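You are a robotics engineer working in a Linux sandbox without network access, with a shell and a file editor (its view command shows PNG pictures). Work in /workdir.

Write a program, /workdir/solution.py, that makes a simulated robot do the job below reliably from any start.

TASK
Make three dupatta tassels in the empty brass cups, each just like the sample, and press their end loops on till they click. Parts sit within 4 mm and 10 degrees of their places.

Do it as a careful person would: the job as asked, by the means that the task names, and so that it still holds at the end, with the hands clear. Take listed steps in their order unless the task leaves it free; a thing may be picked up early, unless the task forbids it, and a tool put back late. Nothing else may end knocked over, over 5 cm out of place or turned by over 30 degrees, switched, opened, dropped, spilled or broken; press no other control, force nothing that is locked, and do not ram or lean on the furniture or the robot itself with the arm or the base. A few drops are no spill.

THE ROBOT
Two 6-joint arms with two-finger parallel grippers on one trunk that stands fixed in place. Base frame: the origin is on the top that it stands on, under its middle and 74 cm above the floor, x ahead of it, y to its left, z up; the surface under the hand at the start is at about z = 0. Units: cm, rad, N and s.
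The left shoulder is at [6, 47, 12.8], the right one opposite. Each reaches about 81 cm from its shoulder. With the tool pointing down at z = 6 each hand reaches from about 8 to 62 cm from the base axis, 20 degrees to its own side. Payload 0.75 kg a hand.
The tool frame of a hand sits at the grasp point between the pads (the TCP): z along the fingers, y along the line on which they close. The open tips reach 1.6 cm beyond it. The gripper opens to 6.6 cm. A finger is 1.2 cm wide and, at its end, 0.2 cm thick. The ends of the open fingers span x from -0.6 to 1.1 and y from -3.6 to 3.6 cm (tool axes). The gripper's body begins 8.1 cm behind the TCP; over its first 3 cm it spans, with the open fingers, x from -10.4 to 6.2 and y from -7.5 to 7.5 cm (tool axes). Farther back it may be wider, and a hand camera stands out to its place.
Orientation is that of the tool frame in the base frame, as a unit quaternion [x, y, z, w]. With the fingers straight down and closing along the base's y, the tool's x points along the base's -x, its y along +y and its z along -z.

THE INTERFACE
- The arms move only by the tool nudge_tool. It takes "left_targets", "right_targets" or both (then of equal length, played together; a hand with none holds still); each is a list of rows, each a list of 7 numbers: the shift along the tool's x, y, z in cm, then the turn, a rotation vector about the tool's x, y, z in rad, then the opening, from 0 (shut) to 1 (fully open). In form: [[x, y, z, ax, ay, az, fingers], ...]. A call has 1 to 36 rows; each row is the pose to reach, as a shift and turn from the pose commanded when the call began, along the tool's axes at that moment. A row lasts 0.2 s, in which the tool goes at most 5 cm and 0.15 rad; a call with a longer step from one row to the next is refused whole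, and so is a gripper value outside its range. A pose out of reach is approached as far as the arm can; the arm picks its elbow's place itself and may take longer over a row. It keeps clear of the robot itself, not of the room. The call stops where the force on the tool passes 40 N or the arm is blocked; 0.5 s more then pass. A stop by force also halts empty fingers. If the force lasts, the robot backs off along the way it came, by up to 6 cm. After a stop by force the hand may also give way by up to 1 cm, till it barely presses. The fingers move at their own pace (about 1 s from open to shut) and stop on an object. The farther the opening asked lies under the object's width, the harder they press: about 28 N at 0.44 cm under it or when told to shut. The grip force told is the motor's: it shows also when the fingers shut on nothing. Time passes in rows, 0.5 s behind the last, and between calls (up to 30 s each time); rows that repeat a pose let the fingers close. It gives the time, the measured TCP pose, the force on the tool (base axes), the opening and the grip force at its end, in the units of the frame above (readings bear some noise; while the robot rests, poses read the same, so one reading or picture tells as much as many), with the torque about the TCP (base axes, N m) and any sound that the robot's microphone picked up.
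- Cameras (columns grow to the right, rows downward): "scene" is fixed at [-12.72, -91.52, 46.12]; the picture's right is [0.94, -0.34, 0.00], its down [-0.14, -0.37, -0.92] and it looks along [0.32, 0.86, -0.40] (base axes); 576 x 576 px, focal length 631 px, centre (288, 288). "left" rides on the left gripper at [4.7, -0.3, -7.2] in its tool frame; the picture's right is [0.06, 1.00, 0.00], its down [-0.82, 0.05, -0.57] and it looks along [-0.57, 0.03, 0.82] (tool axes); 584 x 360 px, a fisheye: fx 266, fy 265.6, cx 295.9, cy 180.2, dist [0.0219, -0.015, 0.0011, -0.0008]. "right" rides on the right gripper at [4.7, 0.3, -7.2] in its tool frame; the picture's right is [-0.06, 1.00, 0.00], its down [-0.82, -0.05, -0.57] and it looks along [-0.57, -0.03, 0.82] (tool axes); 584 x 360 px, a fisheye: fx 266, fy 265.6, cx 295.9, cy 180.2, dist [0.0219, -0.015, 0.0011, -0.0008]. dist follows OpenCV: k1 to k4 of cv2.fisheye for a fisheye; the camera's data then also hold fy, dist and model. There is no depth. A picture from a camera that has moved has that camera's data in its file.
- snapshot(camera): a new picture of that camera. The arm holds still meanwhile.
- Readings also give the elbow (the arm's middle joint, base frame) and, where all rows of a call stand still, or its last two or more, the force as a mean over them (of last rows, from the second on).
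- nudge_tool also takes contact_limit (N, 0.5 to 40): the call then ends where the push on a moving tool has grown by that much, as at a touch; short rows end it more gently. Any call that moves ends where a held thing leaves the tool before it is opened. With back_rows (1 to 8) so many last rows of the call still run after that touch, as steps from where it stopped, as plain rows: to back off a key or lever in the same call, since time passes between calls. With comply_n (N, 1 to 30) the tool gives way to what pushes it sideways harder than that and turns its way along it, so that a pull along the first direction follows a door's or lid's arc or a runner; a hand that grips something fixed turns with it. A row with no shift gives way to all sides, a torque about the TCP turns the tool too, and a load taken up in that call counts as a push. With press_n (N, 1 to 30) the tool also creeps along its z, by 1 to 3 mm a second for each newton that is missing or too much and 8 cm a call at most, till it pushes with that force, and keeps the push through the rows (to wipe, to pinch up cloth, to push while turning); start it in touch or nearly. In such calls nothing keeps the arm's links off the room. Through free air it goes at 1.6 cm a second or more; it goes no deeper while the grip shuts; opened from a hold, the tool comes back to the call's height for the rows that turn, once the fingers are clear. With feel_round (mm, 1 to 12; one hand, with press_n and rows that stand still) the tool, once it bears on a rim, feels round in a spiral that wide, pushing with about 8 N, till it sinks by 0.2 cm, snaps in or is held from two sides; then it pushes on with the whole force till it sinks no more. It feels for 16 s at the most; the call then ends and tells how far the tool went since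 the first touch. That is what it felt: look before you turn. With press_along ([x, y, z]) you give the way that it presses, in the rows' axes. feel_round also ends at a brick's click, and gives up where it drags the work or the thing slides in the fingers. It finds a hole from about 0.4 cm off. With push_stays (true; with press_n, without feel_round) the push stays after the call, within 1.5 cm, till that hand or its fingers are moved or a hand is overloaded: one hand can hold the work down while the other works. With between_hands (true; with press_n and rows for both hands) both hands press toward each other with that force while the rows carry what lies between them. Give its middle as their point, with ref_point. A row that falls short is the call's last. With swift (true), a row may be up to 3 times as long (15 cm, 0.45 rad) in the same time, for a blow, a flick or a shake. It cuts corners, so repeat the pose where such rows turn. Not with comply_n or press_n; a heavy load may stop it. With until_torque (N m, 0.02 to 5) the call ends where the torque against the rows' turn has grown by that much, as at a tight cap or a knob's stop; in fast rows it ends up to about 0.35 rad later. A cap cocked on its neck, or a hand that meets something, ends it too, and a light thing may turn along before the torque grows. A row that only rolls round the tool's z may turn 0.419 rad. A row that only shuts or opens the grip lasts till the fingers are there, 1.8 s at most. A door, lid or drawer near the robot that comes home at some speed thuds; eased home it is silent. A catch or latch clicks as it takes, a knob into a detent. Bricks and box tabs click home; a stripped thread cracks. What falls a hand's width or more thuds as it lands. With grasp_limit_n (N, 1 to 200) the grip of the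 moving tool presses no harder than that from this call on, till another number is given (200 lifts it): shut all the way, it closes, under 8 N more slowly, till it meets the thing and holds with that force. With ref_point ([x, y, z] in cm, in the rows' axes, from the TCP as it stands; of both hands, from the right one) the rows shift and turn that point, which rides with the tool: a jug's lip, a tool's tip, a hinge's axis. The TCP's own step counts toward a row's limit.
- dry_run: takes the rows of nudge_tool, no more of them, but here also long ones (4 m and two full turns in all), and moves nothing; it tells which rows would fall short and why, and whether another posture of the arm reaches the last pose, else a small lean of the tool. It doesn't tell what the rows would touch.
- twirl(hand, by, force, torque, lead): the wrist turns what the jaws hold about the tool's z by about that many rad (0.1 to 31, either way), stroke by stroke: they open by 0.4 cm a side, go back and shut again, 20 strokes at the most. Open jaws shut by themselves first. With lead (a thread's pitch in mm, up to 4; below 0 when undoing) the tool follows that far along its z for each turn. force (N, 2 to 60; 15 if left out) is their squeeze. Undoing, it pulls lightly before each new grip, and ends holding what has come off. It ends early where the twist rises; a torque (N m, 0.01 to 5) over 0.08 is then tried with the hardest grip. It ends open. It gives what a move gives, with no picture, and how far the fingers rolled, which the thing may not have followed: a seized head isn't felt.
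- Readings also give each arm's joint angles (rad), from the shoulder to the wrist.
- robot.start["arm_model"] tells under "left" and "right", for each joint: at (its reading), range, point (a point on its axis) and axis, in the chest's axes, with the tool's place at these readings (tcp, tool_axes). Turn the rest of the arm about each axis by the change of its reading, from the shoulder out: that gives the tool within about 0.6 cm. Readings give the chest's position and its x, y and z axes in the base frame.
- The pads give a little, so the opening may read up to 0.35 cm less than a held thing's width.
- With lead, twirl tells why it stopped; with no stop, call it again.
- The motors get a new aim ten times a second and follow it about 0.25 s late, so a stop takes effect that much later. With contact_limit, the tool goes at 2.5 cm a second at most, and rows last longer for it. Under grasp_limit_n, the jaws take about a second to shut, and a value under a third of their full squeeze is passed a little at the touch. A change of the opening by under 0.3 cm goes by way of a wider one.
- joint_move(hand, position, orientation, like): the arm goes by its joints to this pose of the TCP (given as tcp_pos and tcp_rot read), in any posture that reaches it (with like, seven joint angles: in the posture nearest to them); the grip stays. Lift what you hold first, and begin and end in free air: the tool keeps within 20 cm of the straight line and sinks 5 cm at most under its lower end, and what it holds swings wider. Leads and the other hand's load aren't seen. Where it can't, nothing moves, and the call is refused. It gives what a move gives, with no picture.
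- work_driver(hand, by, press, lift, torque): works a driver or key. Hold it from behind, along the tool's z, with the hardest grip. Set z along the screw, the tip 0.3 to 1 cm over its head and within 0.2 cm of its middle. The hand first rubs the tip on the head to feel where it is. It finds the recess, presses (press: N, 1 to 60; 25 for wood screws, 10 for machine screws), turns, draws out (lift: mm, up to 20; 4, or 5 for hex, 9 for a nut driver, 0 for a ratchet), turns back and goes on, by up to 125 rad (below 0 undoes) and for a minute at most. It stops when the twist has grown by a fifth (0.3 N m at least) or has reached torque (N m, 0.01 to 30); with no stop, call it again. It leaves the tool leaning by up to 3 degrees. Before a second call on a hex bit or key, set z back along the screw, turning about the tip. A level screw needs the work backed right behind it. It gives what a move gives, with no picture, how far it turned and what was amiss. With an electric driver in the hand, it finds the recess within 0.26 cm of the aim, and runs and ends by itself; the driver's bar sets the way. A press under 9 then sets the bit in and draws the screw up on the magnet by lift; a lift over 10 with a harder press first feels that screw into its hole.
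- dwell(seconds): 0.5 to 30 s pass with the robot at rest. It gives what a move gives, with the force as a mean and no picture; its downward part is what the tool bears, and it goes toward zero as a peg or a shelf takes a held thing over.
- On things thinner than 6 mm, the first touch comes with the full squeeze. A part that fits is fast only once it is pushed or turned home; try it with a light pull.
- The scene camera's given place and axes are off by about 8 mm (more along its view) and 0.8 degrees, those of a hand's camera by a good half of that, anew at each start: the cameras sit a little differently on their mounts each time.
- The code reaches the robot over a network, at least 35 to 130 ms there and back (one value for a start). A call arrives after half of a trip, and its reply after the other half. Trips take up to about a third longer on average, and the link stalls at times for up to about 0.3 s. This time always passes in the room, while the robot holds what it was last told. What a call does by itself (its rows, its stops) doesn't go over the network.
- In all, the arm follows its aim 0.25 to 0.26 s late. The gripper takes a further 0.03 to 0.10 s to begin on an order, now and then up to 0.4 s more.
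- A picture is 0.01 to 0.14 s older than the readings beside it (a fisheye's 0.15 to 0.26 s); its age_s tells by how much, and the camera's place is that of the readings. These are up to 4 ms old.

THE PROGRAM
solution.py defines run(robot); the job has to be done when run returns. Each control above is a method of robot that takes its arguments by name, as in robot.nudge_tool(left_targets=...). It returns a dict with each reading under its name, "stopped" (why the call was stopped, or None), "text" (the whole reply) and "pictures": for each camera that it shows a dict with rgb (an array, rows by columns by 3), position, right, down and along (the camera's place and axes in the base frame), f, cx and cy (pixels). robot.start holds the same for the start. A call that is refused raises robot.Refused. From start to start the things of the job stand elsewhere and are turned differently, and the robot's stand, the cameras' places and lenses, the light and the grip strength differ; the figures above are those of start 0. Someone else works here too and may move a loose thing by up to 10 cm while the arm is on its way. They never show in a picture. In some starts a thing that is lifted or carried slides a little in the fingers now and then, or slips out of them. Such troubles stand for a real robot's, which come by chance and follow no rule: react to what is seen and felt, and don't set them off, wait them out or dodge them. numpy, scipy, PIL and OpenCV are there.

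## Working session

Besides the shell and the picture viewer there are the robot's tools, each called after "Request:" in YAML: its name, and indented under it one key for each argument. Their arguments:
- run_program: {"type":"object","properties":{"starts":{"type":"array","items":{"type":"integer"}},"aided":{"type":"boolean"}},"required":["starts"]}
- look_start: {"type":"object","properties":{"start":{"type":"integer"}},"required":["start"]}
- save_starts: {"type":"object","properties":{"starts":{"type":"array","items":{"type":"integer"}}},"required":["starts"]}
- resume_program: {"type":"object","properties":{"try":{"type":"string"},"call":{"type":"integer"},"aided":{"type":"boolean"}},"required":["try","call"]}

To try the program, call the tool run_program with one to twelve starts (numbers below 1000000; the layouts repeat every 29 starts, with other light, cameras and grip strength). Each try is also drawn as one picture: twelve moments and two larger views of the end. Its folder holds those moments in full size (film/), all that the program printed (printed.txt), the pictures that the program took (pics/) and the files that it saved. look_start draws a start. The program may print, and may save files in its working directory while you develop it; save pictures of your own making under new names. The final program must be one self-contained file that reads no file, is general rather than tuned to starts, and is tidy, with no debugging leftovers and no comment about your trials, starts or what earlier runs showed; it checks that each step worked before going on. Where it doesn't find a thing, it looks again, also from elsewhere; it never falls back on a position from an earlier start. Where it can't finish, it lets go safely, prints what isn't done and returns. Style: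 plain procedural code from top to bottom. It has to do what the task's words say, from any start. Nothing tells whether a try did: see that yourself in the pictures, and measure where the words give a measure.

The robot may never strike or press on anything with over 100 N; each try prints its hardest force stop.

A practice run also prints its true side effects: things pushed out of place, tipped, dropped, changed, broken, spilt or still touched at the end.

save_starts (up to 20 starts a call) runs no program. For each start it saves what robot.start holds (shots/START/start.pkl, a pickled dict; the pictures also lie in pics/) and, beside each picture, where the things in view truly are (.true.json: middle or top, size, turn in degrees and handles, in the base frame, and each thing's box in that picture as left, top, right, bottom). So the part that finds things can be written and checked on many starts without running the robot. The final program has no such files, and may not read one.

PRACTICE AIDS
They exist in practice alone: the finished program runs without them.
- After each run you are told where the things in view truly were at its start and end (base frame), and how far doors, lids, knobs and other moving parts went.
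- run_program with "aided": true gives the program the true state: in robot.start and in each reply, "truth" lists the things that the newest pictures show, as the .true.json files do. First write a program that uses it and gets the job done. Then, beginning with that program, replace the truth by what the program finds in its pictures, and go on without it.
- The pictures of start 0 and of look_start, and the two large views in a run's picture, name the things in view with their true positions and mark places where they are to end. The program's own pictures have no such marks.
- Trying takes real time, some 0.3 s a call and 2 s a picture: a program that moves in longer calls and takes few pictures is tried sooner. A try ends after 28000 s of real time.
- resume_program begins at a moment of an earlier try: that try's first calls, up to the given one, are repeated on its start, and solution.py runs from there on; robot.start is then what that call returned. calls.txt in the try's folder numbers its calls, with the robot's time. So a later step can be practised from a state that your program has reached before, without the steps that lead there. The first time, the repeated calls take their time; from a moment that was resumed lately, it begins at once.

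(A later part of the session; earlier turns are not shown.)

```bash
cd /workdir; cat src/d_map.py src/e_plan.py
```

```text
# ---------------------------------------------------------------- map and calibration

def new_mark(kind, foot, floor):
    """A thing on the map; its floor is the height it stands at.

    Of a part that lies, both tell where it would stand if it were turned upright about its middle."""
    MARKS.append({"kind": kind, "foot": np.array(foot, float), "floor": floor, "axis": UP, "there": True})
    return MARKS[-1]


def foot_of(mark):
    """Where the lower end of a part is, however it lies."""
    return mark["foot"] + middle_of(mark["kind"]) * (UP - mark["axis"])


def adjust(rounds=2):
    """Fit both arms' errors, the readings' noise and the things' places to all sights."""
    views = [view for view in VIEWS if any("mark" in sight for sight in view["sights"])]
    marks = list({id(s["mark"]): s["mark"] for view in views for s in view["sights"] if "mark" in s}.values())
    size = len(ERROR_SPREAD)
    first_mark = 2 * size + 6 * len(views)
    column = {id(mark): first_mark + 3 * k for k, mark in enumerate(marks)}
    for _ in range(rounds):
        values, rows, columns, misses = [], [], [], []
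        for k, view in enumerate(views):
            place_view(view)
            sights = [sight for sight in view["sights"] if "mark" in sight]
            points = np.array([s["mark"]["foot"] + UP * s["lift"] for s in sights])
            weight = np.array([s["weight"] for s in sights])
            miss = np.einsum("nij,nj->ni", weight, np.array([s["middle"] for s in sights]) - local(view, points))
            trust = 1 / np.sqrt(1 + (miss ** 2).sum(1) / 12)
            spins = np.vstack([np.eye(3)[:2], view["joint axes"], view["tool"].T])
            hubs = np.vstack([view["joint points"][[0, 0]], view["joint points"], [view["tcp"]] * 3])
            sweep = np.cross(spins, points[:, None] - hubs)
            plain, own = np.tile(np.eye(3), (len(sights), 1, 1)), np.tile(view["tool"].T, (len(sights), 1, 1))
            rates = np.concatenate([-plain, -sweep[:, :8], -own, -sweep[:, 8:], -sweep[:, 2:8], plain], 1)
            rates = np.einsum("nij,nkj->nik", weight @ view["axes"].T * trust[:, None, None], rates)
            shared = np.r_[HANDS.index(view["hand"]) * size + np.arange(size), 2 * size + 6 * k + np.arange(6)]
            where = np.array([np.r_[shared, column[id(s["mark"])] + np.arange(3)] for s in sights])
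            rows.append(np.repeat(sum(map(len, misses)) + np.arange(miss.size), where.shape[1]))
            columns.append(np.repeat(where, 3, 0).ravel())
            values.append(rates.ravel())
            misses.append((miss * trust[:, None]).ravel())
        firmness = [ERROR_SPREAD ** -2] * 2 + [JOINT_NOISE ** -2] * len(views)
        pull = [-ARM[hand]["errors"] for hand in HANDS] + [-view["noise"] for view in views]
        for mark in marks:
            drop = mark["floor"] - mark["foot"][2]
            firmness.append([1e-2, 1e-2, 1 / (0.02 ** 2 + (drop / 3) ** 2)])
            pull.append(UP * drop)
        firmness, pull, misses = np.concatenate(firmness), np.concatenate(pull), np.concatenate(misses)
        rates = sparse.csr_matrix((np.concatenate(values), (np.concatenate(rows), np.concatenate(columns))),
                                  (len(misses), len(pull)))
        step = splu((rates.T @ rates + sparse.diags(firmness)).tocsc()).solve(rates.T @ misses + firmness * pull)
        for k, hand in enumerate(HANDS):
            ARM[hand]["errors"] = ARM[hand]["errors"] + step[k * size:(k + 1) * size]
        for k, view in enumerate(views):
            view["noise"] = view["noise"] + step[2 * size + 6 * k:][:6]
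        for mark in marks:
            mark["foot"] = mark["foot"] + step[column[id(mark)]:][:3]
    for view in VIEWS:
        place_view(view)


def gather(views, gate):
    """Group sights of one kind that lie within the gate of each other into marks."""
    MARKS.clear()
    left = [(view, sight, ground_at(view, sight, sight["floor"])) for view in views for sight in view["sights"]]
    for _, sight, _ in left:
        sight.pop("mark", None)
    while left:
        places = np.array([place[:2] for _, _, place in left])
        kinds = np.array([sight["kind"] for _, sight, _ in left])
        gaps = length(places[:, None] - places) + 99 * (kinds[:, None] != kinds)
        seed = np.maximum(1 - (gaps / gate) ** 2, 0).sum(1).argmax()
        group = {}
        for k in np.argsort(gaps[seed]):
            if gaps[seed, k] < gate:
                group.setdefault(id(left[k][0]), k)
        if len(group) < 2:
            break
        members = [left[k] for k in group.values()]
        floor = np.median([sight["floor"] for _, sight, _ in members] + [members[0][1]["floor"]] * (1 - len(group) % 2))
        foot = np.r_[np.mean([place[:2] for _, _, place in members], 0), floor]
        if all(length(mark["foot"] - foot) > 1.6 for mark in MARKS):
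            mark = new_mark(str(kinds[seed]), foot, floor)
            for _, sight, _ in members:
                sight["mark"] = mark
        left = [item for k, item in enumerate(left) if k not in group.values()]


def mosaic(views, height):
    """A level plane as the views agree on it: their median colour in each cell."""
    size = TABLE[1] - TABLE[0]
    coarse = np.mgrid[:size[0], :size[1], :1].reshape(3, *size).transpose(1, 2, 0) + np.r_[TABLE[0] + 0.5, height]
    layers = np.empty((*size * CELLS, 3, len(views)), np.uint8)
    for k, view in enumerate(views):
        pixels = pixels_of(view, coarse).astype(np.float32)
        clear = in_sight(view, pixels) & ~behind_fingers(view, pixels, 5) & (length(coarse - view["eye"]) < 58)
        layer = np.clip(128 * sample(colours(view), cv2.resize(pixels, None, fx=CELLS, fy=CELLS)), 0, 254)
        layer[cv2.resize(clear.astype(np.uint8), None, fx=CELLS, fy=CELLS) == 0] = 255
        layers[..., k] = layer
    layers.sort(kind="stable")
    count = (layers[..., :1, :] < 255).sum(-1, keepdims=True, dtype=np.int16)
    middle = np.take_along_axis(layers, (count - 1) // 2, -1)[..., 0]
    return np.where(count[..., 0] > 0, middle / np.float32(128), np.float32(1))


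def cell_place(cell, height):
    return np.r_[TABLE[0] + (np.array(cell) + 0.5) / CELLS, height]


def cell_of(place):
    """A place as a point of a mosaic, the way OpenCV counts."""
    return np.round((place[:2] - TABLE[0]) * CELLS).astype(int)[::-1].tolist()


def ring_mean(image, inner, outer):
    """Mean of a mosaic over a ring round each cell."""
    reach = int(outer * CELLS) + 1
    radius = np.hypot(*np.mgrid[-reach:reach + 1, -reach:reach + 1]) / CELLS
    kernel = ((radius >= inner) & (radius <= outer)).astype(np.float32)
    return cv2.filter2D(image, -1, kernel / kernel.sum())


def row_of_three(score, spacing, height):
    """The three evenly spaced places in a line whose lowest score is highest, and that score."""
    best = (-np.inf, None)
    for heading in np.radians(np.arange(0, 180, 1.5)):
        step = spacing * level(heading)
        row = score
        for side in (-1, 1):
            move = np.c_[np.eye(2), side * CELLS * step[1::-1]]
            row = np.minimum(row, cv2.warpAffine(score, move, score.shape[::-1]))
        if row.max() > best[0]:
            middle = cell_place(np.unravel_index(row.argmax(), row.shape), height)
            best = (row.max(), [middle - step, middle, middle + step])
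    return best


def sight_mark(views, mark):
    """Tie the mark of a cup or a tassel to all views that show it well."""
    for view in views:
        distance = length(mark["foot"] - view["eye"])
        if mark["kind"] == "cup":
            sight = distance < 40 and view["eye"][2] - CUP_RIM > 0.5 * distance and fit_rim(view, mark["foot"])
        else:
            sight = distance < 45 and fit_outline(view, "tassel", mark["foot"], reach=3 + 130 / distance, hidden=2.2)
        if sight and (mark["kind"] == "cup" or sight["match"] > 0.55):
            view["sights"].append({**sight, "mark": mark})


def find_cups(views):
    """Feet of the three empty cups."""
    image = mosaic(views, CUP_RIM)
    gold = 1.5 * image[..., 1] - image[..., 2]
    rim = ring_mean(gold, 1.35, 1.7)
    score, feet = row_of_three(np.minimum(rim - ring_mean(gold, 0, 1.0), rim - ring_mean(gold, 2.1, 2.6)),
                               CUP_SPACING, CUP_FLOOR)
    note("  cups", score)
    if score < 0.05:
        raise Trouble("the three empty cups were not found")
    return feet


def red_columns(views):
    """How much each cell looks like a standing tassel."""
    scores = []
    for height in (4.0, 7.0):
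        red = np.clip(tints(mosaic(views, height))[0], 0, 0.7)
        scores.append(ring_mean(red, 0, 0.7) - 0.7 * ring_mean(red, 2.2, 3.2))
    return np.minimum(*scores)


def find_rack(red):
    """Feet of the three tassels in their rack."""
    score, feet = row_of_three(red, RACK_SPACING, RACK_FLOOR)
    note("  rack", score)
    if score < 0.2:
        raise Trouble("the three tassels were not found")
    return feet


def find_sample(views, red):
    """Foot of the sample: the tassel that has a large bead on it."""
    teal = np.clip(-tints(mosaic(views, SEAT["bead"] + middle_of("bead")))[0], 0, 0.7)
    score = np.minimum(red, ring_mean(teal, 0, 0.8))
    note("  sample", score.max())
    if score.max() < 0.15:
        raise Trouble("the sample was not found")
    return cell_place(np.unravel_index(score.argmax(), score.shape), CUP_FLOOR)


def disc(radius):
    return cv2.getStructuringElement(cv2.MORPH_ELLIPSE, (2 * round(radius * CELLS) + 1,) * 2)


def patches(mask, radius):
    """Outlines of the patches of a mosaic's mask that hold a disc of that radius."""
    mask = cv2.morphologyEx(mask.astype(np.uint8), cv2.MORPH_OPEN, disc(radius))
    return cv2.findContours(mask, cv2.RETR_EXTERNAL, cv2.CHAIN_APPROX_SIMPLE)[0]


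def map_clutter(views):
    """For each of a few heights, how far each cell is from clutter that high: tray rim, small things, basket."""
    image = mosaic(views, 1.0)
    red, blue, bright = tints(image)
    rim, small, basket = np.zeros((3, *red.shape), np.uint8)
    cv2.drawContours(small, patches((abs(red + 0.05) > 0.3) | (blue < -0.25) | (bright < -1.0), 0.5), -1, 1, -1)
    for mark in MARKS:
        if mark["there"] and mark["kind"] in LAYERS[1:]:
            cv2.circle(small, cell_of(mark["foot"]), 9, 0, -1)
    bluish = grounds(image)[1].astype(np.uint8)
    for x, y, radius, _ in TRUNK:
        cv2.circle(bluish, cell_of([x, y]), int(CELLS * (radius + 1)), 0, -1)
    for tray in sorted(patches(bluish, 1.5), key=cv2.contourArea)[-1:]:
        WORLD["tray"] = cv2.boxPoints(cv2.minAreaRect(tray))
        cv2.polylines(rim, [np.round(WORLD["tray"]).astype(np.int32)], True, 1, 2)
    red, blue, bright = tints(cv2.GaussianBlur(image, (0, 0), 2))
    wicker = cv2.morphologyEx((red - blue > 0.13).astype(np.uint8), cv2.MORPH_CLOSE, disc(1.0))
    pieces = [piece for piece in patches(wicker, 1.0) if cv2.arcLength(piece, True) > 70 * CELLS]
    for piece in pieces:
        cv2.fillConvexPoly(basket, cv2.convexHull(piece), 1)
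    masks = {1.3: rim, 2.8: small, 9.5: cv2.dilate(basket, disc(1.0)), 16.5: cv2.erode(basket, disc(2.5))}
    return {top: cv2.distanceTransform(1 - mask, cv2.DIST_L2, 5) / CELLS for top, mask in masks.items()}


def floor_at(place):
    """The height of what a part would rest on at a place: the cups' block, the tray or the table."""
    if min(length(place[:2] - [x, y]) - radius for x, y, radius, top in WORLD["block"] if top == BLOCK_TOP) < -0.5:
        return BLOCK_TOP
    return TRAY_FLOOR * ("tray" in WORLD and cv2.pointPolygonTest(WORLD["tray"], cell_of(place), False) > 0)


# ---------------------------------------------------------------- keeping clear

def cylinders(kind, foot, axis=UP):
    """A thing as upright cylinders: x, y, radius, top."""
    if kind == "tassel" and axis[2] < 0.9:
        return [[*(foot + along * axis)[:2], 1.3, foot[2] + 4.6] for along in (-2.2, 0, 2.2)]
    if kind == "tassel":
        return [[*foot[:2], 1.25, foot[2] + SHAPE[kind][-1, 1]], [*foot[:2], 0.3, foot[2] + PIN_TIP]]
    return [[*foot[:2], SHAPE[kind][:, 0].max() + 0.1 * (kind == "loop"), foot[2] + TALL[kind]]]


def obstacles(around=None):
    """All slender things on the map, but for those at one place."""
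    things = list(WORLD["fixtures"])
    for mark in MARKS:
        if mark["there"] and (around is None or length(mark["foot"][:2] - around[:2]) > 1.2):
            things += cylinders(mark["kind"], mark["foot"], mark["axis"])
    return np.array(things)


def gaps_to(things, centres):
    """How far points are from the nearest obstacle."""
    cells = np.clip(((centres[..., :2] - TABLE[0]) * CELLS).astype(int), 0, (TABLE[1] - TABLE[0]) * CELLS - 1)
    apart = [length(centres[..., None, :2] - things[:, :2]) - things[:, 2]]
    apart += [distance[cells[..., :1], cells[..., 1:]] for distance in WORLD["clutter"].values()]
    apart, above = np.concatenate(apart, -1), centres[..., 2:] - np.r_[things[:, 3], list(WORLD["clutter"])]
    return np.where(above > 0, np.hypot(np.maximum(apart, 0), above), apart).min(-1)


def clearance(poses, width, things, load=None):
    """For each pose, how near the hand and its load come to an obstacle."""
    finger = FINGER_BALLS + [0, width / 2, 0, 0]
    balls = [finger, finger * [1, -1, 1, 1], HAND_BALLS]
    if load:
        heights = np.arange(0.6, min(TALL[load["kind"]], 7), 1.2)[:, None]
        balls.append(np.c_[load["foot"] + heights * load["axis"], 0 * heights + 1.4])
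    balls = np.vstack(balls)
    centres = np.array([position + balls[:, :3] @ axes.T for position, axes in poses])
    body = slice(2 * len(finger), 2 * len(finger) + len(HAND_BALLS))
    gaps = gaps_to(things, centres)
    gaps[:, body] = np.minimum(gaps[:, body], centres[:, body, 2])
    return (gaps - balls[:, 3]).min(1)


def forearm_clearance(hand, goals, things):
    """For each posture, how near the forearm comes to an obstacle."""
    joints = np.array([chain(hand, q)[3] for q in goals])
    return gaps_to(things, np.linspace(joints[:, 4], joints[:, 2], 10, axis=1)).min(1) - FOREARM_RADIUS


def raised(hand, q, height):
    """Joint angles of the same attitude higher up, drawn in toward the base where the reach ends."""
    position, axes = chain(hand, q)[:2]
    if position[2] < height:
        for back in range(0, 30, 3):
            above = solve(hand, np.r_[position[:2], height] - back * level(bearing(hand, position)[0]), axes, q)
            if above is not None and above[2] > STRETCHED:
                return [above]
    return []


def travel(hand, position, axes):
    """Bring the hand to a pose by the shortest of a few ways that keeps clear of everything."""
    arm, things = ARM[hand], obstacles()
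    goal = solve(hand, position, axes)
    if goal is None:
        raise Trouble(f"the {hand} hand cannot reach {np.round(position, 1)}")
    if abs(arm["aim"] - arm["q"] - lag(hand, arm["q"], arm["way"])).max() > 0.025:
        note("RENEW", hand, arm["aim"] - arm["q"] - lag(hand, arm["q"], arm["way"]))
        renew_order(hand)
    middle = solve(hand, *post(hand, np.degrees(arm["q"][0] + goal[0]) / 2, 32, 28, 0, 15))
    ways = []
    for first in (0, 14, 21, 27):
        for last in (0, 14, 21, 27):
            for between in ([], [middle])[:1 + (first == last)]:
                stops = [arm["q"], *raised(hand, arm["q"], first), *between, *raised(hand, goal, last), goal]
                path = joint_path(hand, stops, 2.0)
                poses = [chain(hand, q)[:2] for q in path]
                gaps = clearance(poses, arm["width"], things, arm["load"])
                gaps = np.minimum(gaps, forearm_clearance(hand, path, things))
                ends = np.minimum(np.arange(len(gaps)), np.arange(len(gaps))[::-1])
                margin = np.minimum(1.0 + 0.5 * ends, 3.0)
                low = np.maximum(min(8, position[2], poses[0][0][2]) - np.array([p[2] for p, _ in poses]), 0)
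                ways.append((20 * (np.maximum(margin - gaps, 0) ** 2 + low ** 2).sum() + len(gaps), stops))
    note("travel", hand, round(min(way[0] for way in ways)))
    drive(hand, joint_path(hand, min(ways, key=lambda way: way[0])[1], 3.5))


def gripped(kind, axis, tilt, x, depth):
    """A load: its foot and axis in the tool frame, if the lowest fingertip is so deep under where it is held."""
    z = max(tip_z + ((tip_x - x) * np.sin(tilt) - depth) / np.cos(tilt) for tip_x, _, tip_z in FINGERTIP[1:3])
    return {"kind": kind, "tilt": tilt, "foot": np.array([x, 0, z]) - HOLD[kind][0] * axis, "axis": axis}


def held(kind, tilt):
    """How a part that stands sits in the fingers."""
    height, tips, _ = HOLD[kind]
    return gripped(kind, attitude(0, tilt).T @ UP, tilt, 0.35 + 0.7 * np.sin(tilt) * (kind == "cap"), height - tips)


def held_lying(mark, heading, tilt):
    """How a part that lies sits in the fingers, whose tips stay clear of the ground."""
    kind = mark["kind"]
    height = resting(kind, mark["axis"]) + (HOLD[kind][0] - middle_of(kind)) * mark["axis"][2]
    return gripped(kind, attitude(heading, tilt).T @ mark["axis"], tilt, 0.4, min(height - 0.22, 0.9))


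def carrying(load, foot, heading):
    """The tool's pose that stands its load upright with the foot at a place."""
    axes = attitude(heading, load["tilt"])
    axes = swing(axes @ load["axis"], UP) @ axes
    return foot - axes @ load["foot"], axes


def stand_off(position, axes):
    """A pose drawn back from a grasp, from which the camera shows the part."""
    return position + 4 * UP - 5 * axes[:, 2], axes


def opening(kind):
    return HOLD[kind][2] + 1.3


def shun(hand):
    """Remember the hand's pose as one in which a step went wrong."""
    SHUNNED.append((hand, *pose(hand)))


def dislike(hand, position, axes):
    """How much a pose is like those in which steps went wrong."""
    return sum(max(1 - length(turn_of(axes @ bad.T)) / 0.6, 0) for other, place, bad in SHUNNED
               if other == hand and length((position - place)[:2]) < 5)


def rate_pose(hand, kind, position, axes, rise, things):
    """How well a hand can work at a pose, rise from it and draw back: (merit, room), or None."""
    ends, goals = [position + rise * UP, stand_off(position, axes)[0]], [None]
    for place in ends + [position]:
        goals.append(solve(hand, place, axes, goals[-1]))
        if goals[-1] is None or goals[-1][2] < 0.45 or goals[-1][4] < 0.3:
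            return None
    poses = [(position + t * (end - position), axes) for end in ends for t in (0, 0.12, 0.25, 0.5, 0.75, 1)]
    room = min(clearance(poses, opening(kind), things).min(), forearm_clearance(hand, goals[1:], things).min())
    stretch = max(STRETCHED - min(q[2] for q in goals[1:]), 0)
    return min(room, 1.2) + 0.05 * min(room, 3) - 3 * stretch - dislike(hand, position, axes), room


def stance(hand, load, foot, rise, things, heading):
    """How well a hand can hold a load upright at a place: (merit, room, heading), or None.

    Seen along the row of cups, one pin would stand before the next."""
    swivel = abs(wrap(heading - bearing(hand, foot)[0]))
    rating = swivel < 2 and rate_pose(hand, load["kind"], *carrying(load, foot, heading), rise, things)
    in_line = foot[2] > CUP_RIM and abs(np.sin(heading - WORLD["row"])) < 0.2
    return (rating[0] - 0.25 * swivel - 0.3 * in_line, rating[1], heading) if rating else None


def straddles(heading, ring):
    """Whether fingers with that heading pass on either side of a loop's ring, so that they can't catch in it."""
    return ring is None or abs(np.cos(heading - ring)) > 0.64


def rise_over(kind):
    """How far above its seat a part is held before it is set on."""
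    return 4.0 if kind == "tassel" else CUP_FLOOR + PIN_TIP + 2.5 - SEAT[kind]


def nearby(foot, extra=()):
    """The obstacles that an arm with its hand at a place could meet."""
    things = np.vstack([obstacles(foot), *extra])
    return things[(length(things[:, :2] - foot[:2]) < 28) | (things[:, 3] > 12)]


def best_stances(kind, foot, rise, extra=(), ring=None):
    """For each hand and tilt that can hold a part at a place, the best stance."""
    things, found = nearby(foot, extra), {}
    for hand in HANDS:
        for tilt in TILTS if foot[2] > CUP_FLOOR - 0.1 or kind == "tassel" else TABLE_TILTS:
            for swivel in SWIVELS:
                merit, heading = found.get((hand, tilt), (-np.inf,))[0], bearing(hand, foot)[0] + swivel
                if merit < 1.3 - 0.25 * abs(swivel) and straddles(heading, ring):
                    option = stance(hand, held(kind, tilt), foot, rise, things, heading)
                    if option and option[0] > merit:
                        found[hand, tilt] = option
    return found


def turning_stances(mark, foot, ways):
    """Like best_stances for both ends of a move that turns a loop's ring along the row of cups, as the sample's is."""
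    takes, gives, here, there = {}, {}, nearby(mark["foot"]), nearby(foot)
    for hand, tilt in ways:
        load, pairs = held("loop", tilt), []
        for heading in bearing(hand, foot)[0] + SWIVELS[:13]:
            give = straddles(heading, WORLD["row"]) and stance(hand, load, foot, rise_over("loop"), there, heading)
            for half in (0, np.pi) if give else ():
                take = stance(hand, load, mark["foot"], 3.5, here, heading + mark["ring"] - WORLD["row"] + half)
                pairs += [(take, give)] if take else []
        if pairs:
            takes[hand, tilt], gives[hand, tilt] = max(pairs, key=lambda pair: pair[0][0] + pair[1][0])
    return takes, gives


def best_way(takes, gives):
    """Of the hands and tilts that suit both ends of a move, the best, as (merit, room, hand, tilt)."""
    ways = [(takes[way][0] + gives[way][0] - 1.2 * abs(way[1] - BEST_TILT), min(takes[way][1], gives[way][1]), *way)
            for way in takes if way in gives]
    return max(ways, default=(-9, -9, None, None))
```

```bash
cd /workdir; cat src/h_job.py src/i_mend.py src/j_work.py src/z_run.py
```

```text
# ---------------------------------------------------------------- the job

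def loose(kind):
    placed = [id(part) for stack in STACKS for part in stack["parts"]]
    return [mark for mark in MARKS if mark["kind"] == kind and mark["there"] and id(mark) not in placed]


def seat_of(stack, kind):
    return np.r_[stack["cup"]["foot"][:2], SEAT[kind]]


def at_home(hand):
    return length(pose(hand)[0] - post(hand, *HOME)[0]) < 3


def use(hand):
    """Send the other hand out of the way."""
    if hand is None:
        raise Trouble("neither hand can get at the part")
    other = HANDS[hand == "left"]
    if not at_home(other):
        travel(other, *post(other, *HOME))


def free_spots(extra):
    """Open places on the table between the arms, the roomiest first."""
    spots = np.mgrid[12:50:3, -36:37:3, :1].reshape(3, -1).T + [0, 0, 0.0]
    things = np.vstack([obstacles(), *extra])
    low, high = gaps_to(things, spots + 0.5 * UP), gaps_to(things, spots + 9 * UP)
    merit = np.minimum(low, 5) + 0.5 * np.minimum(high, 12) - 0.12 * length(spots - [24, 0, 0])
    return [spots[k] for k in np.argsort(-merit) if low[k] > 3 and not floor_at(spots[k])][:25]


def takes_of(mark, extra=()):
    return best_stances(mark["kind"], mark["foot"], 3.5, extra, mark.get("ring"))


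def gives_of(stack, kind):
    return best_stances(kind, seat_of(stack, kind), rise_over(kind), ring=WORLD["row"] if kind == "loop" else None)


def study_ring(mark):
    """Look at a loop from near by, to learn how its ring stands."""
    takes = takes_of(mark)
    _, _, hand, tilt = best_way(takes, takes)
    use(hand)
    approach(hand, mark, held("loop", tilt), takes[hand, tilt][2])


def relay(mark, gives, extra=()):
    """Move a part to an open place from which it can be set on."""
    kind, options = mark["kind"], []
    if kind == "loop" and "ring" not in mark:
        study_ring(mark)
    takes = takes_of(mark)
    for spot in free_spots(extra):
        there = best_stances(kind, spot, 3.5, extra)
        first, second = best_way(takes, there), best_way(there, gives)
        options.append((first[0] + second[0], first, spot, there))
        if first[1] > min(0.8, roomiest(takes) - 0.2) and second[1] > 0.8:
            break
    _, (_, _, hand, tilt), spot, there = max(options, key=lambda option: option[0])
    use(hand)
    note("RELAY", kind, mark["foot"], "to", spot, hand, round(np.degrees(tilt)))
    pick(hand, mark, held(kind, tilt), takes[hand, tilt][2])
    put_down(hand, spot, there[hand, tilt][2])["relayed"] = True


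def clear_the_cups():
    """Move away the parts that the standing tassels would hem in."""
    tassels = [cylinders("tassel", stack["cup"]["foot"]) for stack in STACKS]
    for kind in LAYERS[1:]:
        for mark in loose(kind):
            if min(length(mark["foot"] - stack["cup"]["foot"]) for stack in STACKS) < 13:
                later, now = (roomiest(takes_of(mark, extra)) for extra in (tassels, ()))
                if later < min(0.6, now - 0.3):
                    relay(mark, gives_of(STACKS[1], kind), tassels)


def roomiest(stances):
    return max((room for _, room, _ in stances.values()), default=-9)


def add_part(kind):
    """Bring one more part of a kind onto a stack that lacks it, or at least nearer to that."""
    stacks = [stack for stack in STACKS if len(stack["parts"]) == LAYERS.index(kind)]
    parts = loose(kind)
    if not parts:
        raise Trouble(f"no {kind} is to be seen")
    takes, gives = [takes_of(part) for part in parts], [gives_of(stack, kind) for stack in stacks]
    merits = np.array([[best_way(take, give)[0] for give in gives] for take in takes])
    pairs = list(zip(*linear_sum_assignment(-np.maximum(merits, -1))))
    if kind == "tassel":
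        far = np.argmax([bearing("left", stack["cup"]["foot"])[1] for stack in stacks])
        pairs = [(part, far) for part in range(len(parts))]
    i, j = max(pairs, key=lambda pair: merits[pair])
    part, stack, take, give = parts[i], stacks[j], takes[i], gives[j]
    least = min(0.4, roomiest(take) - 0.3, roomiest(give) - 0.3)
    _, room, hand, tilt = best_way(take, give)
    if room < least:
        return relay(part, give)
    if kind == "loop":
        if "ring" not in part:
            use(hand)
            approach(hand, part, held(kind, tilt), take[hand, tilt][2])
        turning = turning_stances(part, seat_of(stack, kind), give.keys())
        if best_way(*turning)[1] >= least:
            take, give = turning
        elif not part.get("relayed"):
            return relay(part, give)
        else:
            take = takes_of(part)
        _, _, hand, tilt = best_way(take, give)
    use(hand)
    note("MOVE", kind, part["foot"], "to", stack["cup"]["foot"], hand, round(np.degrees(tilt)), "rooms", round(take[hand, tilt][1], 1), round(give[hand, tilt][1], 1), "headings", np.degrees([take[hand, tilt][2], give[hand, tilt][2]]), WORLD["time"])
    pick(hand, part, held(kind, tilt), take[hand, tilt][2])
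    heading = give[hand, tilt][2]
    if kind == "loop":
        heading += np.clip(wrap(2 * (WORLD["row"] - ARM[hand]["load"]["ring"] - heading)) / 2, -0.12, 0.12)
    (seat_tassel if kind == "tassel" else thread)(hand, stack, heading)


# ---------------------------------------------------------------- putting things right

def lacking(kind):
    """How many parts of a kind are neither on the stacks nor known to lie about."""
    return sum(len(stack["parts"]) <= LAYERS.index(kind) for stack in STACKS) - len(loose(kind))


def viewpoints(mark):
    """Hands and their poses that show a part from near by, each from another side."""
    things = obstacles()
    for hand in sorted(HANDS, key=lambda hand: abs(bearing(hand, mark["foot"])[1] - 38)):
        for swivel in (0, 1.0, -1.0, 1.9, -1.9):
            for tilt in (0.4, 0.15, 0.65):
                heading = bearing(hand, mark["foot"])[0] + swivel
                spot = stand_off(*carrying(held(mark["kind"], tilt), mark["foot"], heading))
                q = solve(hand, *spot)
                if q is None or q[2] < 0.55:
                    continue
                if min(clearance([spot], FULL_OPENING, things)[0], forearm_clearance(hand, [q], things)[0]) > 1.2:
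                    yield hand, spot
                    break


def near_views(mark, most):
    """Pictures of a part from one side after another."""
    for _, (hand, spot) in zip(range(most), viewpoints(mark)):
        use(hand)
        travel(hand, *spot)
        yield snap(hand)


def lie_of_bead(mark):
    """The middle and axis of a bead, or None. If its hole never shows, it is where it would show least."""
    kind, lines, sights = mark["kind"], [], []
    for view in near_views(mark, 7):
        sight = sight_of(view, mark)
        if not sight and not sights and lines:
            break
        lines.append(unit(mark["foot"] - view["eye"]))
        if sight:
            axis, score = find_hole(view, sight, directions(-unit(sight["middle"]), 1.3, 0.03))
            note("  hole", round(score, 2), view["axes"] @ axis)
            sights.append((score if sight["match"] > 0.7 else 0, view["axes"] @ axis, view, sight))
            if sights[-1][0] > 0.3:
                break
    if not sights:
        return None
    score, axis, view, sight = max(sights, key=lambda item: max(item[0], 0.3) + 0.01 * item[3]["match"])
    if score <= 0.3:
        axes = directions(UP, 1.6, 0.1)
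        axis = axes[abs(axes @ np.transpose(lines)).max(1).argmin()]
    axis = UP if abs(axis[2]) > 0.95 else axis
    height = mark["floor"] + resting(kind, axis)
    return on_plane(view, project(view["lens"], sight["middle"]), height), axis


def lie_of_other(mark, floor):
    """The middle and axis of a tassel or a brass part, or None."""
    kind, views = mark["kind"], list(near_views(mark, 3))
    if not views:
        return None
    middle = fit_rest(views, kind, mark["foot"], floor, 1.5)[1]
    score, middle, axis = fit_rest(views, kind, middle, floor, 0.5)
    note("  rest", round(score, 2), len(views))
    return (middle, axis) if score > {"tassel": 0.33, "cap": 0.65, "loop": 0.65}[kind] else None


def examine(kind, middle, axis, floor):
    """Look closely at what may be a part, and put it on the map if it is one."""
    mark = new_mark(kind, middle - middle_of(kind) * UP, floor)
    mark["axis"] = axis
    try:
        lie = lie_of_other(mark, floor) if kind in RESTS else lie_of_bead(mark)
    finally:
        mark["there"] = False
    note("EXAMINED", kind, middle, lie, truth_near(kind, middle))
    if lie and all(length((other["foot"] - lie[0])[:2]) > 1 for other in MARKS if other["there"]):
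        mark["foot"], mark["axis"] = lie[0] - middle_of(kind) * UP, lie[1]
        mark["floor"], mark["there"] = mark["foot"][2], True


def accounted_for(view, place):
    """Whether what the camera sees toward a place is something on the map."""
    things = obstacles()[len(WORLD["block"]):]
    cell = np.clip(cell_of(place)[::-1], 0, (TABLE[1] - TABLE[0]) * CELLS - 1)
    ray = place + np.arange(0, 24, 0.4)[:, None] * unit(view["eye"] - place)
    inside = (length(ray[:, None, :2] - things[:, :2]) < things[:, 2]) & (ray[:, 2:] < things[:, 3])
    off_table = (place[:2] < TABLE[0]).any() or (place[:2] > TABLE[1]).any()
    return inside.any() or off_table or min(WORLD["clutter"][top][cell[0], cell[1]] for top in (2.8, 9.5)) == 0


def candidates(view, kind):
    """What in a picture may be a stray part of a kind, the likeliest first, as (middle, axis, floor)."""
    found = []
    if kind in RESTS:
        for place, width in blobs(view, likeness(view)[kind == "tassel"] > 0.5, 1.0):
            size = width / (3.6 if kind == "tassel" else 2 * SHAPE[kind][0, 0])
            if 0.3 < size < 1.8 and not accounted_for(view, place):
                floor = floor_at(place)
                found.append((*fit_rest([view], kind, place, floor, 3 if kind == "tassel" else 1), floor))
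    else:
        for sight in spot_parts(view):
            place = ground_at(view, sight, sight["floor"]) + sight["lift"] * UP
            if sight["kind"] == kind and not accounted_for(view, place):
                found.append((sight["match"], place, UP, floor_at(place)))
    note("  candidates", kind, [(round(float(item[0]), 2), item[1]) for item in found])
    return [item[1:] for item in sorted(found, key=lambda item: -item[0]) if item[0] > 0.33]


def review(stack):
    """Look whether a stack still stands, and whether its next part has come down on it.

    A loop that has come down still has to be pressed on."""
    kind = LAYERS[len(stack["parts"])]
    seat, WORLD["doubted"] = seat_of(stack, kind) + 0.3 * UP * (kind == "loop"), None
    for _ in range(3 if stack["parts"] else 1):
        gives = gives_of(stack, kind)
        _, _, hand, tilt = best_way(gives, gives)
        use(hand)
        ARM[hand]["grip"] = 1.0
        travel(hand, *stand_off(*carrying(held(kind, tilt), seat, gives[hand, tilt][2])))
        view, mark = snap(hand), new_mark(kind, seat, seat[2])
        place = place_on_pin(view, mark)
        mark["there"] = place is not None and length(place - seat) < 0.6
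        if kind == "loop" and mark["there"]:
            return
        stands = bare_tip(view, stack, SEAT[LAYERS[min(len(stack["parts"]) + 1, 4)]]) is not None
        note("REVIEWED", kind, mark["there"], stands)
        mark["there"] &= stands
        if mark["there"]:
            stack["parts"].append(mark)
        if stands:
            return
        shun(hand)
    while stack["parts"]:
        stack["parts"].pop()["there"], WORLD["lost at"] = False, seat


def overlook(place):
    """The hand and the lookout that show a place well."""
    hand = min(HANDS, key=lambda hand: abs(bearing(hand, place)[1] - 35))
    direction, distance = bearing(hand, place)
    radius = np.clip(distance - 8, 21, 46)
    tilt = np.degrees(np.arctan2(distance - radius + 4.7, 33)) - 22
    return hand, (INWARD[hand] * np.degrees(direction), radius, 27, 0, np.clip(tilt, -28, 15))


def search(kind):
    """Look for missing parts: on the stack or at the spot where one was lost, round there, then everywhere."""
    lost, taken, tried = WORLD["lost at"], WORLD.get("taken"), []
    for stack in STACKS:
        if len(stack["parts"]) == LAYERS.index(kind) and length((stack["cup"]["foot"] - lost)[:2]) < 4:
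            review(stack)
    if lacking(kind) > 0 and taken and taken["kind"] == kind == "tassel" and length((taken["foot"] - lost)[:2]) < 4:
        examine(kind, taken["foot"] + middle_of(kind) * UP, UP, taken["floor"])
    near = [overlook(lost + shift) for shift in [0 * UP] + [10 * level(k * np.pi / 2) for k in range(4)]]
    for hand, spot in near + [(hand, spot) for hand in HANDS for spot in LOOKOUTS[hand]]:
        if lacking(kind) > 0 and solve(hand, *post(hand, *spot)) is not None:
            use(hand)
            travel(hand, *post(hand, *spot))
            for middle, axis, floor in candidates(snap(hand), kind):
                if lacking(kind) > 0 and all(length((middle - place)[:2]) > 1.5 for place in tried):
                    tried.append(middle)
                    examine(kind, middle, axis, floor)


def lean_left(load, tilt):
    """How far a load still leans when the hand has that tilt. A bead may stand on either end."""
    upward = (attitude(0, tilt) @ load["axis"])[2]
    return np.arccos(np.clip(upward if load["kind"] in RESTS else abs(upward), -1, 1))


def set_aside(hand):
    """Set the load down at an open place, as nearly upright as the hand can hold it, and see how it stays."""
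    load, options = ARM[hand]["load"], []
    kind, lift = load["kind"], middle_of(load["kind"])
    for spot in sorted(free_spots(()), key=lambda spot: abs(bearing(hand, spot)[1] - 40)):
        things = nearby(spot)
        for tilt in sorted(STEEP_TILTS, key=lambda tilt: lean_left(load, tilt))[:3]:
            for swivel in np.arange(-5, 7) * np.pi / 6:
                axes = attitude(bearing(hand, spot)[0] + swivel, tilt)
                top = load["axis"] * (1 if kind in RESTS else np.sign(axes[2] @ load["axis"]))
                axes = swing(axes @ top, UP, 0.1) @ axes
                middle = spot + resting(kind, axes @ top) * UP
                rating = rate_pose(hand, kind, middle - axes @ (load["foot"] + lift * load["axis"]), axes, 3.5, things)
                if rating and rating[1] > 0.3:
                    lean = np.arccos(min((axes @ top)[2], 1))
                    options.append((rating[0] - 4 * lean - 0.2 * abs(swivel), middle, axes))
        if len(options) > 25:
            break
    if not options:
        raise Trouble(f"there is no open place for the {kind}")
    _, middle, axes = max(options, key=lambda option: option[0])
    note("ASIDE", kind, middle, hand, "up", axes @ load["axis"], "fingers", axes[:, 2])
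    travel(hand, middle + 3.5 * UP - axes @ (load["foot"] + lift * load["axis"]), axes)
    check_load(hand, snap(hand))
    point = load["foot"] + lift * load["axis"]
    slide(hand, middle + 0.7 * UP - axes @ point, axes)
    sink(hand, point, middle, axes)
    note("  down", tool_point(hand, point) - middle, truth_load(hand))
    WORLD["lost at"] = middle
    release(hand)
    examine(kind, np.r_[middle[:2], lift], UP, 0.0)


def stand_up(mark):
    """Take a part that has fallen over with the hand leaning so that it can turn the part upright."""
    kind, things, options = mark["kind"], nearby(mark["foot"]), []
    for heading in np.arctan2(mark["axis"][1], mark["axis"][0]) + np.arange(24) * np.pi / 12:
        for tilt in STEEP_TILTS:
            load, axes = held_lying(mark, heading, tilt), attitude(heading, tilt)
            lean = min(lean_left(load, end) for end in np.linspace(-0.6, 0.86, 16))
            for hand in HANDS if abs(load["axis"][1]) < 0.3 or kind not in RESTS else ():
                rating = rate_pose(hand, kind, foot_of(mark) - axes @ load["foot"], axes, 3.5, things)
                if rating and rating[1] > -0.2:
                    swivel = abs(wrap(heading - bearing(hand, mark["foot"])[0]))
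                    merit = min(3 * rating[1], rating[0]) - 3.5 * max(lean, 0.15) - 2 * abs(load["axis"][1])
                    options.append((merit - 0.15 * swivel - 0.3 * abs(tilt), hand, load, heading))
    if not options:
        raise Trouble(f"a {kind} lies where no hand can get at it")
    _, hand, load, heading = max(options, key=lambda option: option[0])
    note("STAND UP", kind, mark["foot"], mark["axis"], hand, "tilt", round(np.degrees(load["tilt"])), "heading", round(np.degrees(heading)))
    use(hand)
    pick(hand, mark, load, heading)
    if kind == "tassel":
        for goal in raised(hand, ARM[hand]["q"], 9):
            slide(hand, *chain(hand, goal)[:2])
    set_aside(hand)


def back_off(hand):
    """Draw a hand up and out of whatever it is in."""
    arm = ARM[hand]
    if arm["load"] and arm["width"] < 0.5:
        arm["load"], WORLD["lost at"] = None, pose(hand)[0]
    if not arm["load"]:
        grip(hand, max(arm["width"], 3.2))
    height = pose(hand)[0][2]
    for goal in raised(hand, arm["q"], min(height + (8 if arm["load"] else 5), 24)):
        slide(hand, *chain(hand, goal)[:2])
    renew_order(hand)


def free_hands():
    """After a step that failed: draw the hands back and set down what they hold."""
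    for hand in HANDS:
        if ARM[hand]["load"] or not at_home(hand):
            shun(hand)
            back_off(hand)
        if ARM[hand]["load"]:
            set_aside(hand)
        ARM[hand]["grip"] = 1.0
    WORLD["shaken"] = False


# ---------------------------------------------------------------- from start to end

def wanted(kind):
    """Whether a stack is ready for a part of that kind."""
    return any(len(stack["parts"]) == LAYERS.index(kind) for stack in STACKS)


def prepare():
    """Before any tassel stands in the way: find the parts that the survey missed, and clear round the cups."""
    for kind in LAYERS:
        if lacking(kind) > 0 and kind not in WORLD["searched"]:
            search(kind)
    clear_the_cups()
    WORLD["prepared"] = True


def next_step(kind):
    """Do what is most pressing: recover, stand up what has fallen, find what is missing, or add a part."""
    fallen = [mark for mark in loose(kind) if mark["axis"][2] < 1]
    if WORLD["shaken"]:
        free_hands()
    elif WORLD["doubted"]:
        review(WORLD["doubted"])
    elif not WORLD["prepared"]:
        prepare()
    elif fallen:
        stand_up(fallen[0])
    elif lacking(kind) > 0 and (kind not in WORLD["searched"] or not loose(kind)):
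        search(kind)
        if lacking(kind) > 0:
            WORLD["searched"].add(kind)
            raise Trouble(f"a {kind} is nowhere to be seen")
    else:
        add_part(kind)


def work():
    """Build the stacks layer by layer, and put right what goes wrong on the way."""
    WORLD.update(shaken=False, doubted=None, prepared=False, searched=set(), setbacks=dict.fromkeys(LAYERS, 0))
    for _ in range(MOST_STEPS):
        kinds = [kind for kind in LAYERS if wanted(kind) and WORLD["setbacks"][kind] < MOST_SETBACKS]
        if not kinds:
            break
        checkpoint()
        try:
            next_step(kinds[0])
        except Trouble as trouble:
            WORLD["setbacks"][kinds[0]] += 1
            WORLD["shaken"], WORLD["prepared"] = True, WORLD["prepared"] or WORLD["setbacks"]["tassel"] >= 4
            note("TROUBLE", trouble, WORLD["time"])
            print("Setback:", trouble)


def withdraw():
    """Set down whatever is still held, and take the hands away from the work."""
    for _ in range(3):
        try:
            if WORLD["shaken"] or any(ARM[hand]["load"] for hand in HANDS):
                free_hands()
            for hand in HANDS:
                use(hand)
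            return
        except Trouble as trouble:
            WORLD["shaken"] = True
            print("Setback:", trouble)


def report():
    for number, stack in enumerate(STACKS, 1):
        missing = LAYERS[len(stack["parts"]):]
        print(f"Tassel {number} " + ("is not done; it lacks: " + ", ".join(missing) if missing else "is done."))


def run(robot):
    """Survey the table, build the three tassels, take the hands away and tell how far it got."""
    WORLD["robot"] = robot
    for hand in HANDS:
        load_arm(hand, robot.start)
    try:
        survey()
    except Trouble as trouble:
        print("No tassel is done:", trouble)
        return
    try:
        work()
    finally:
        withdraw()
        report()
```

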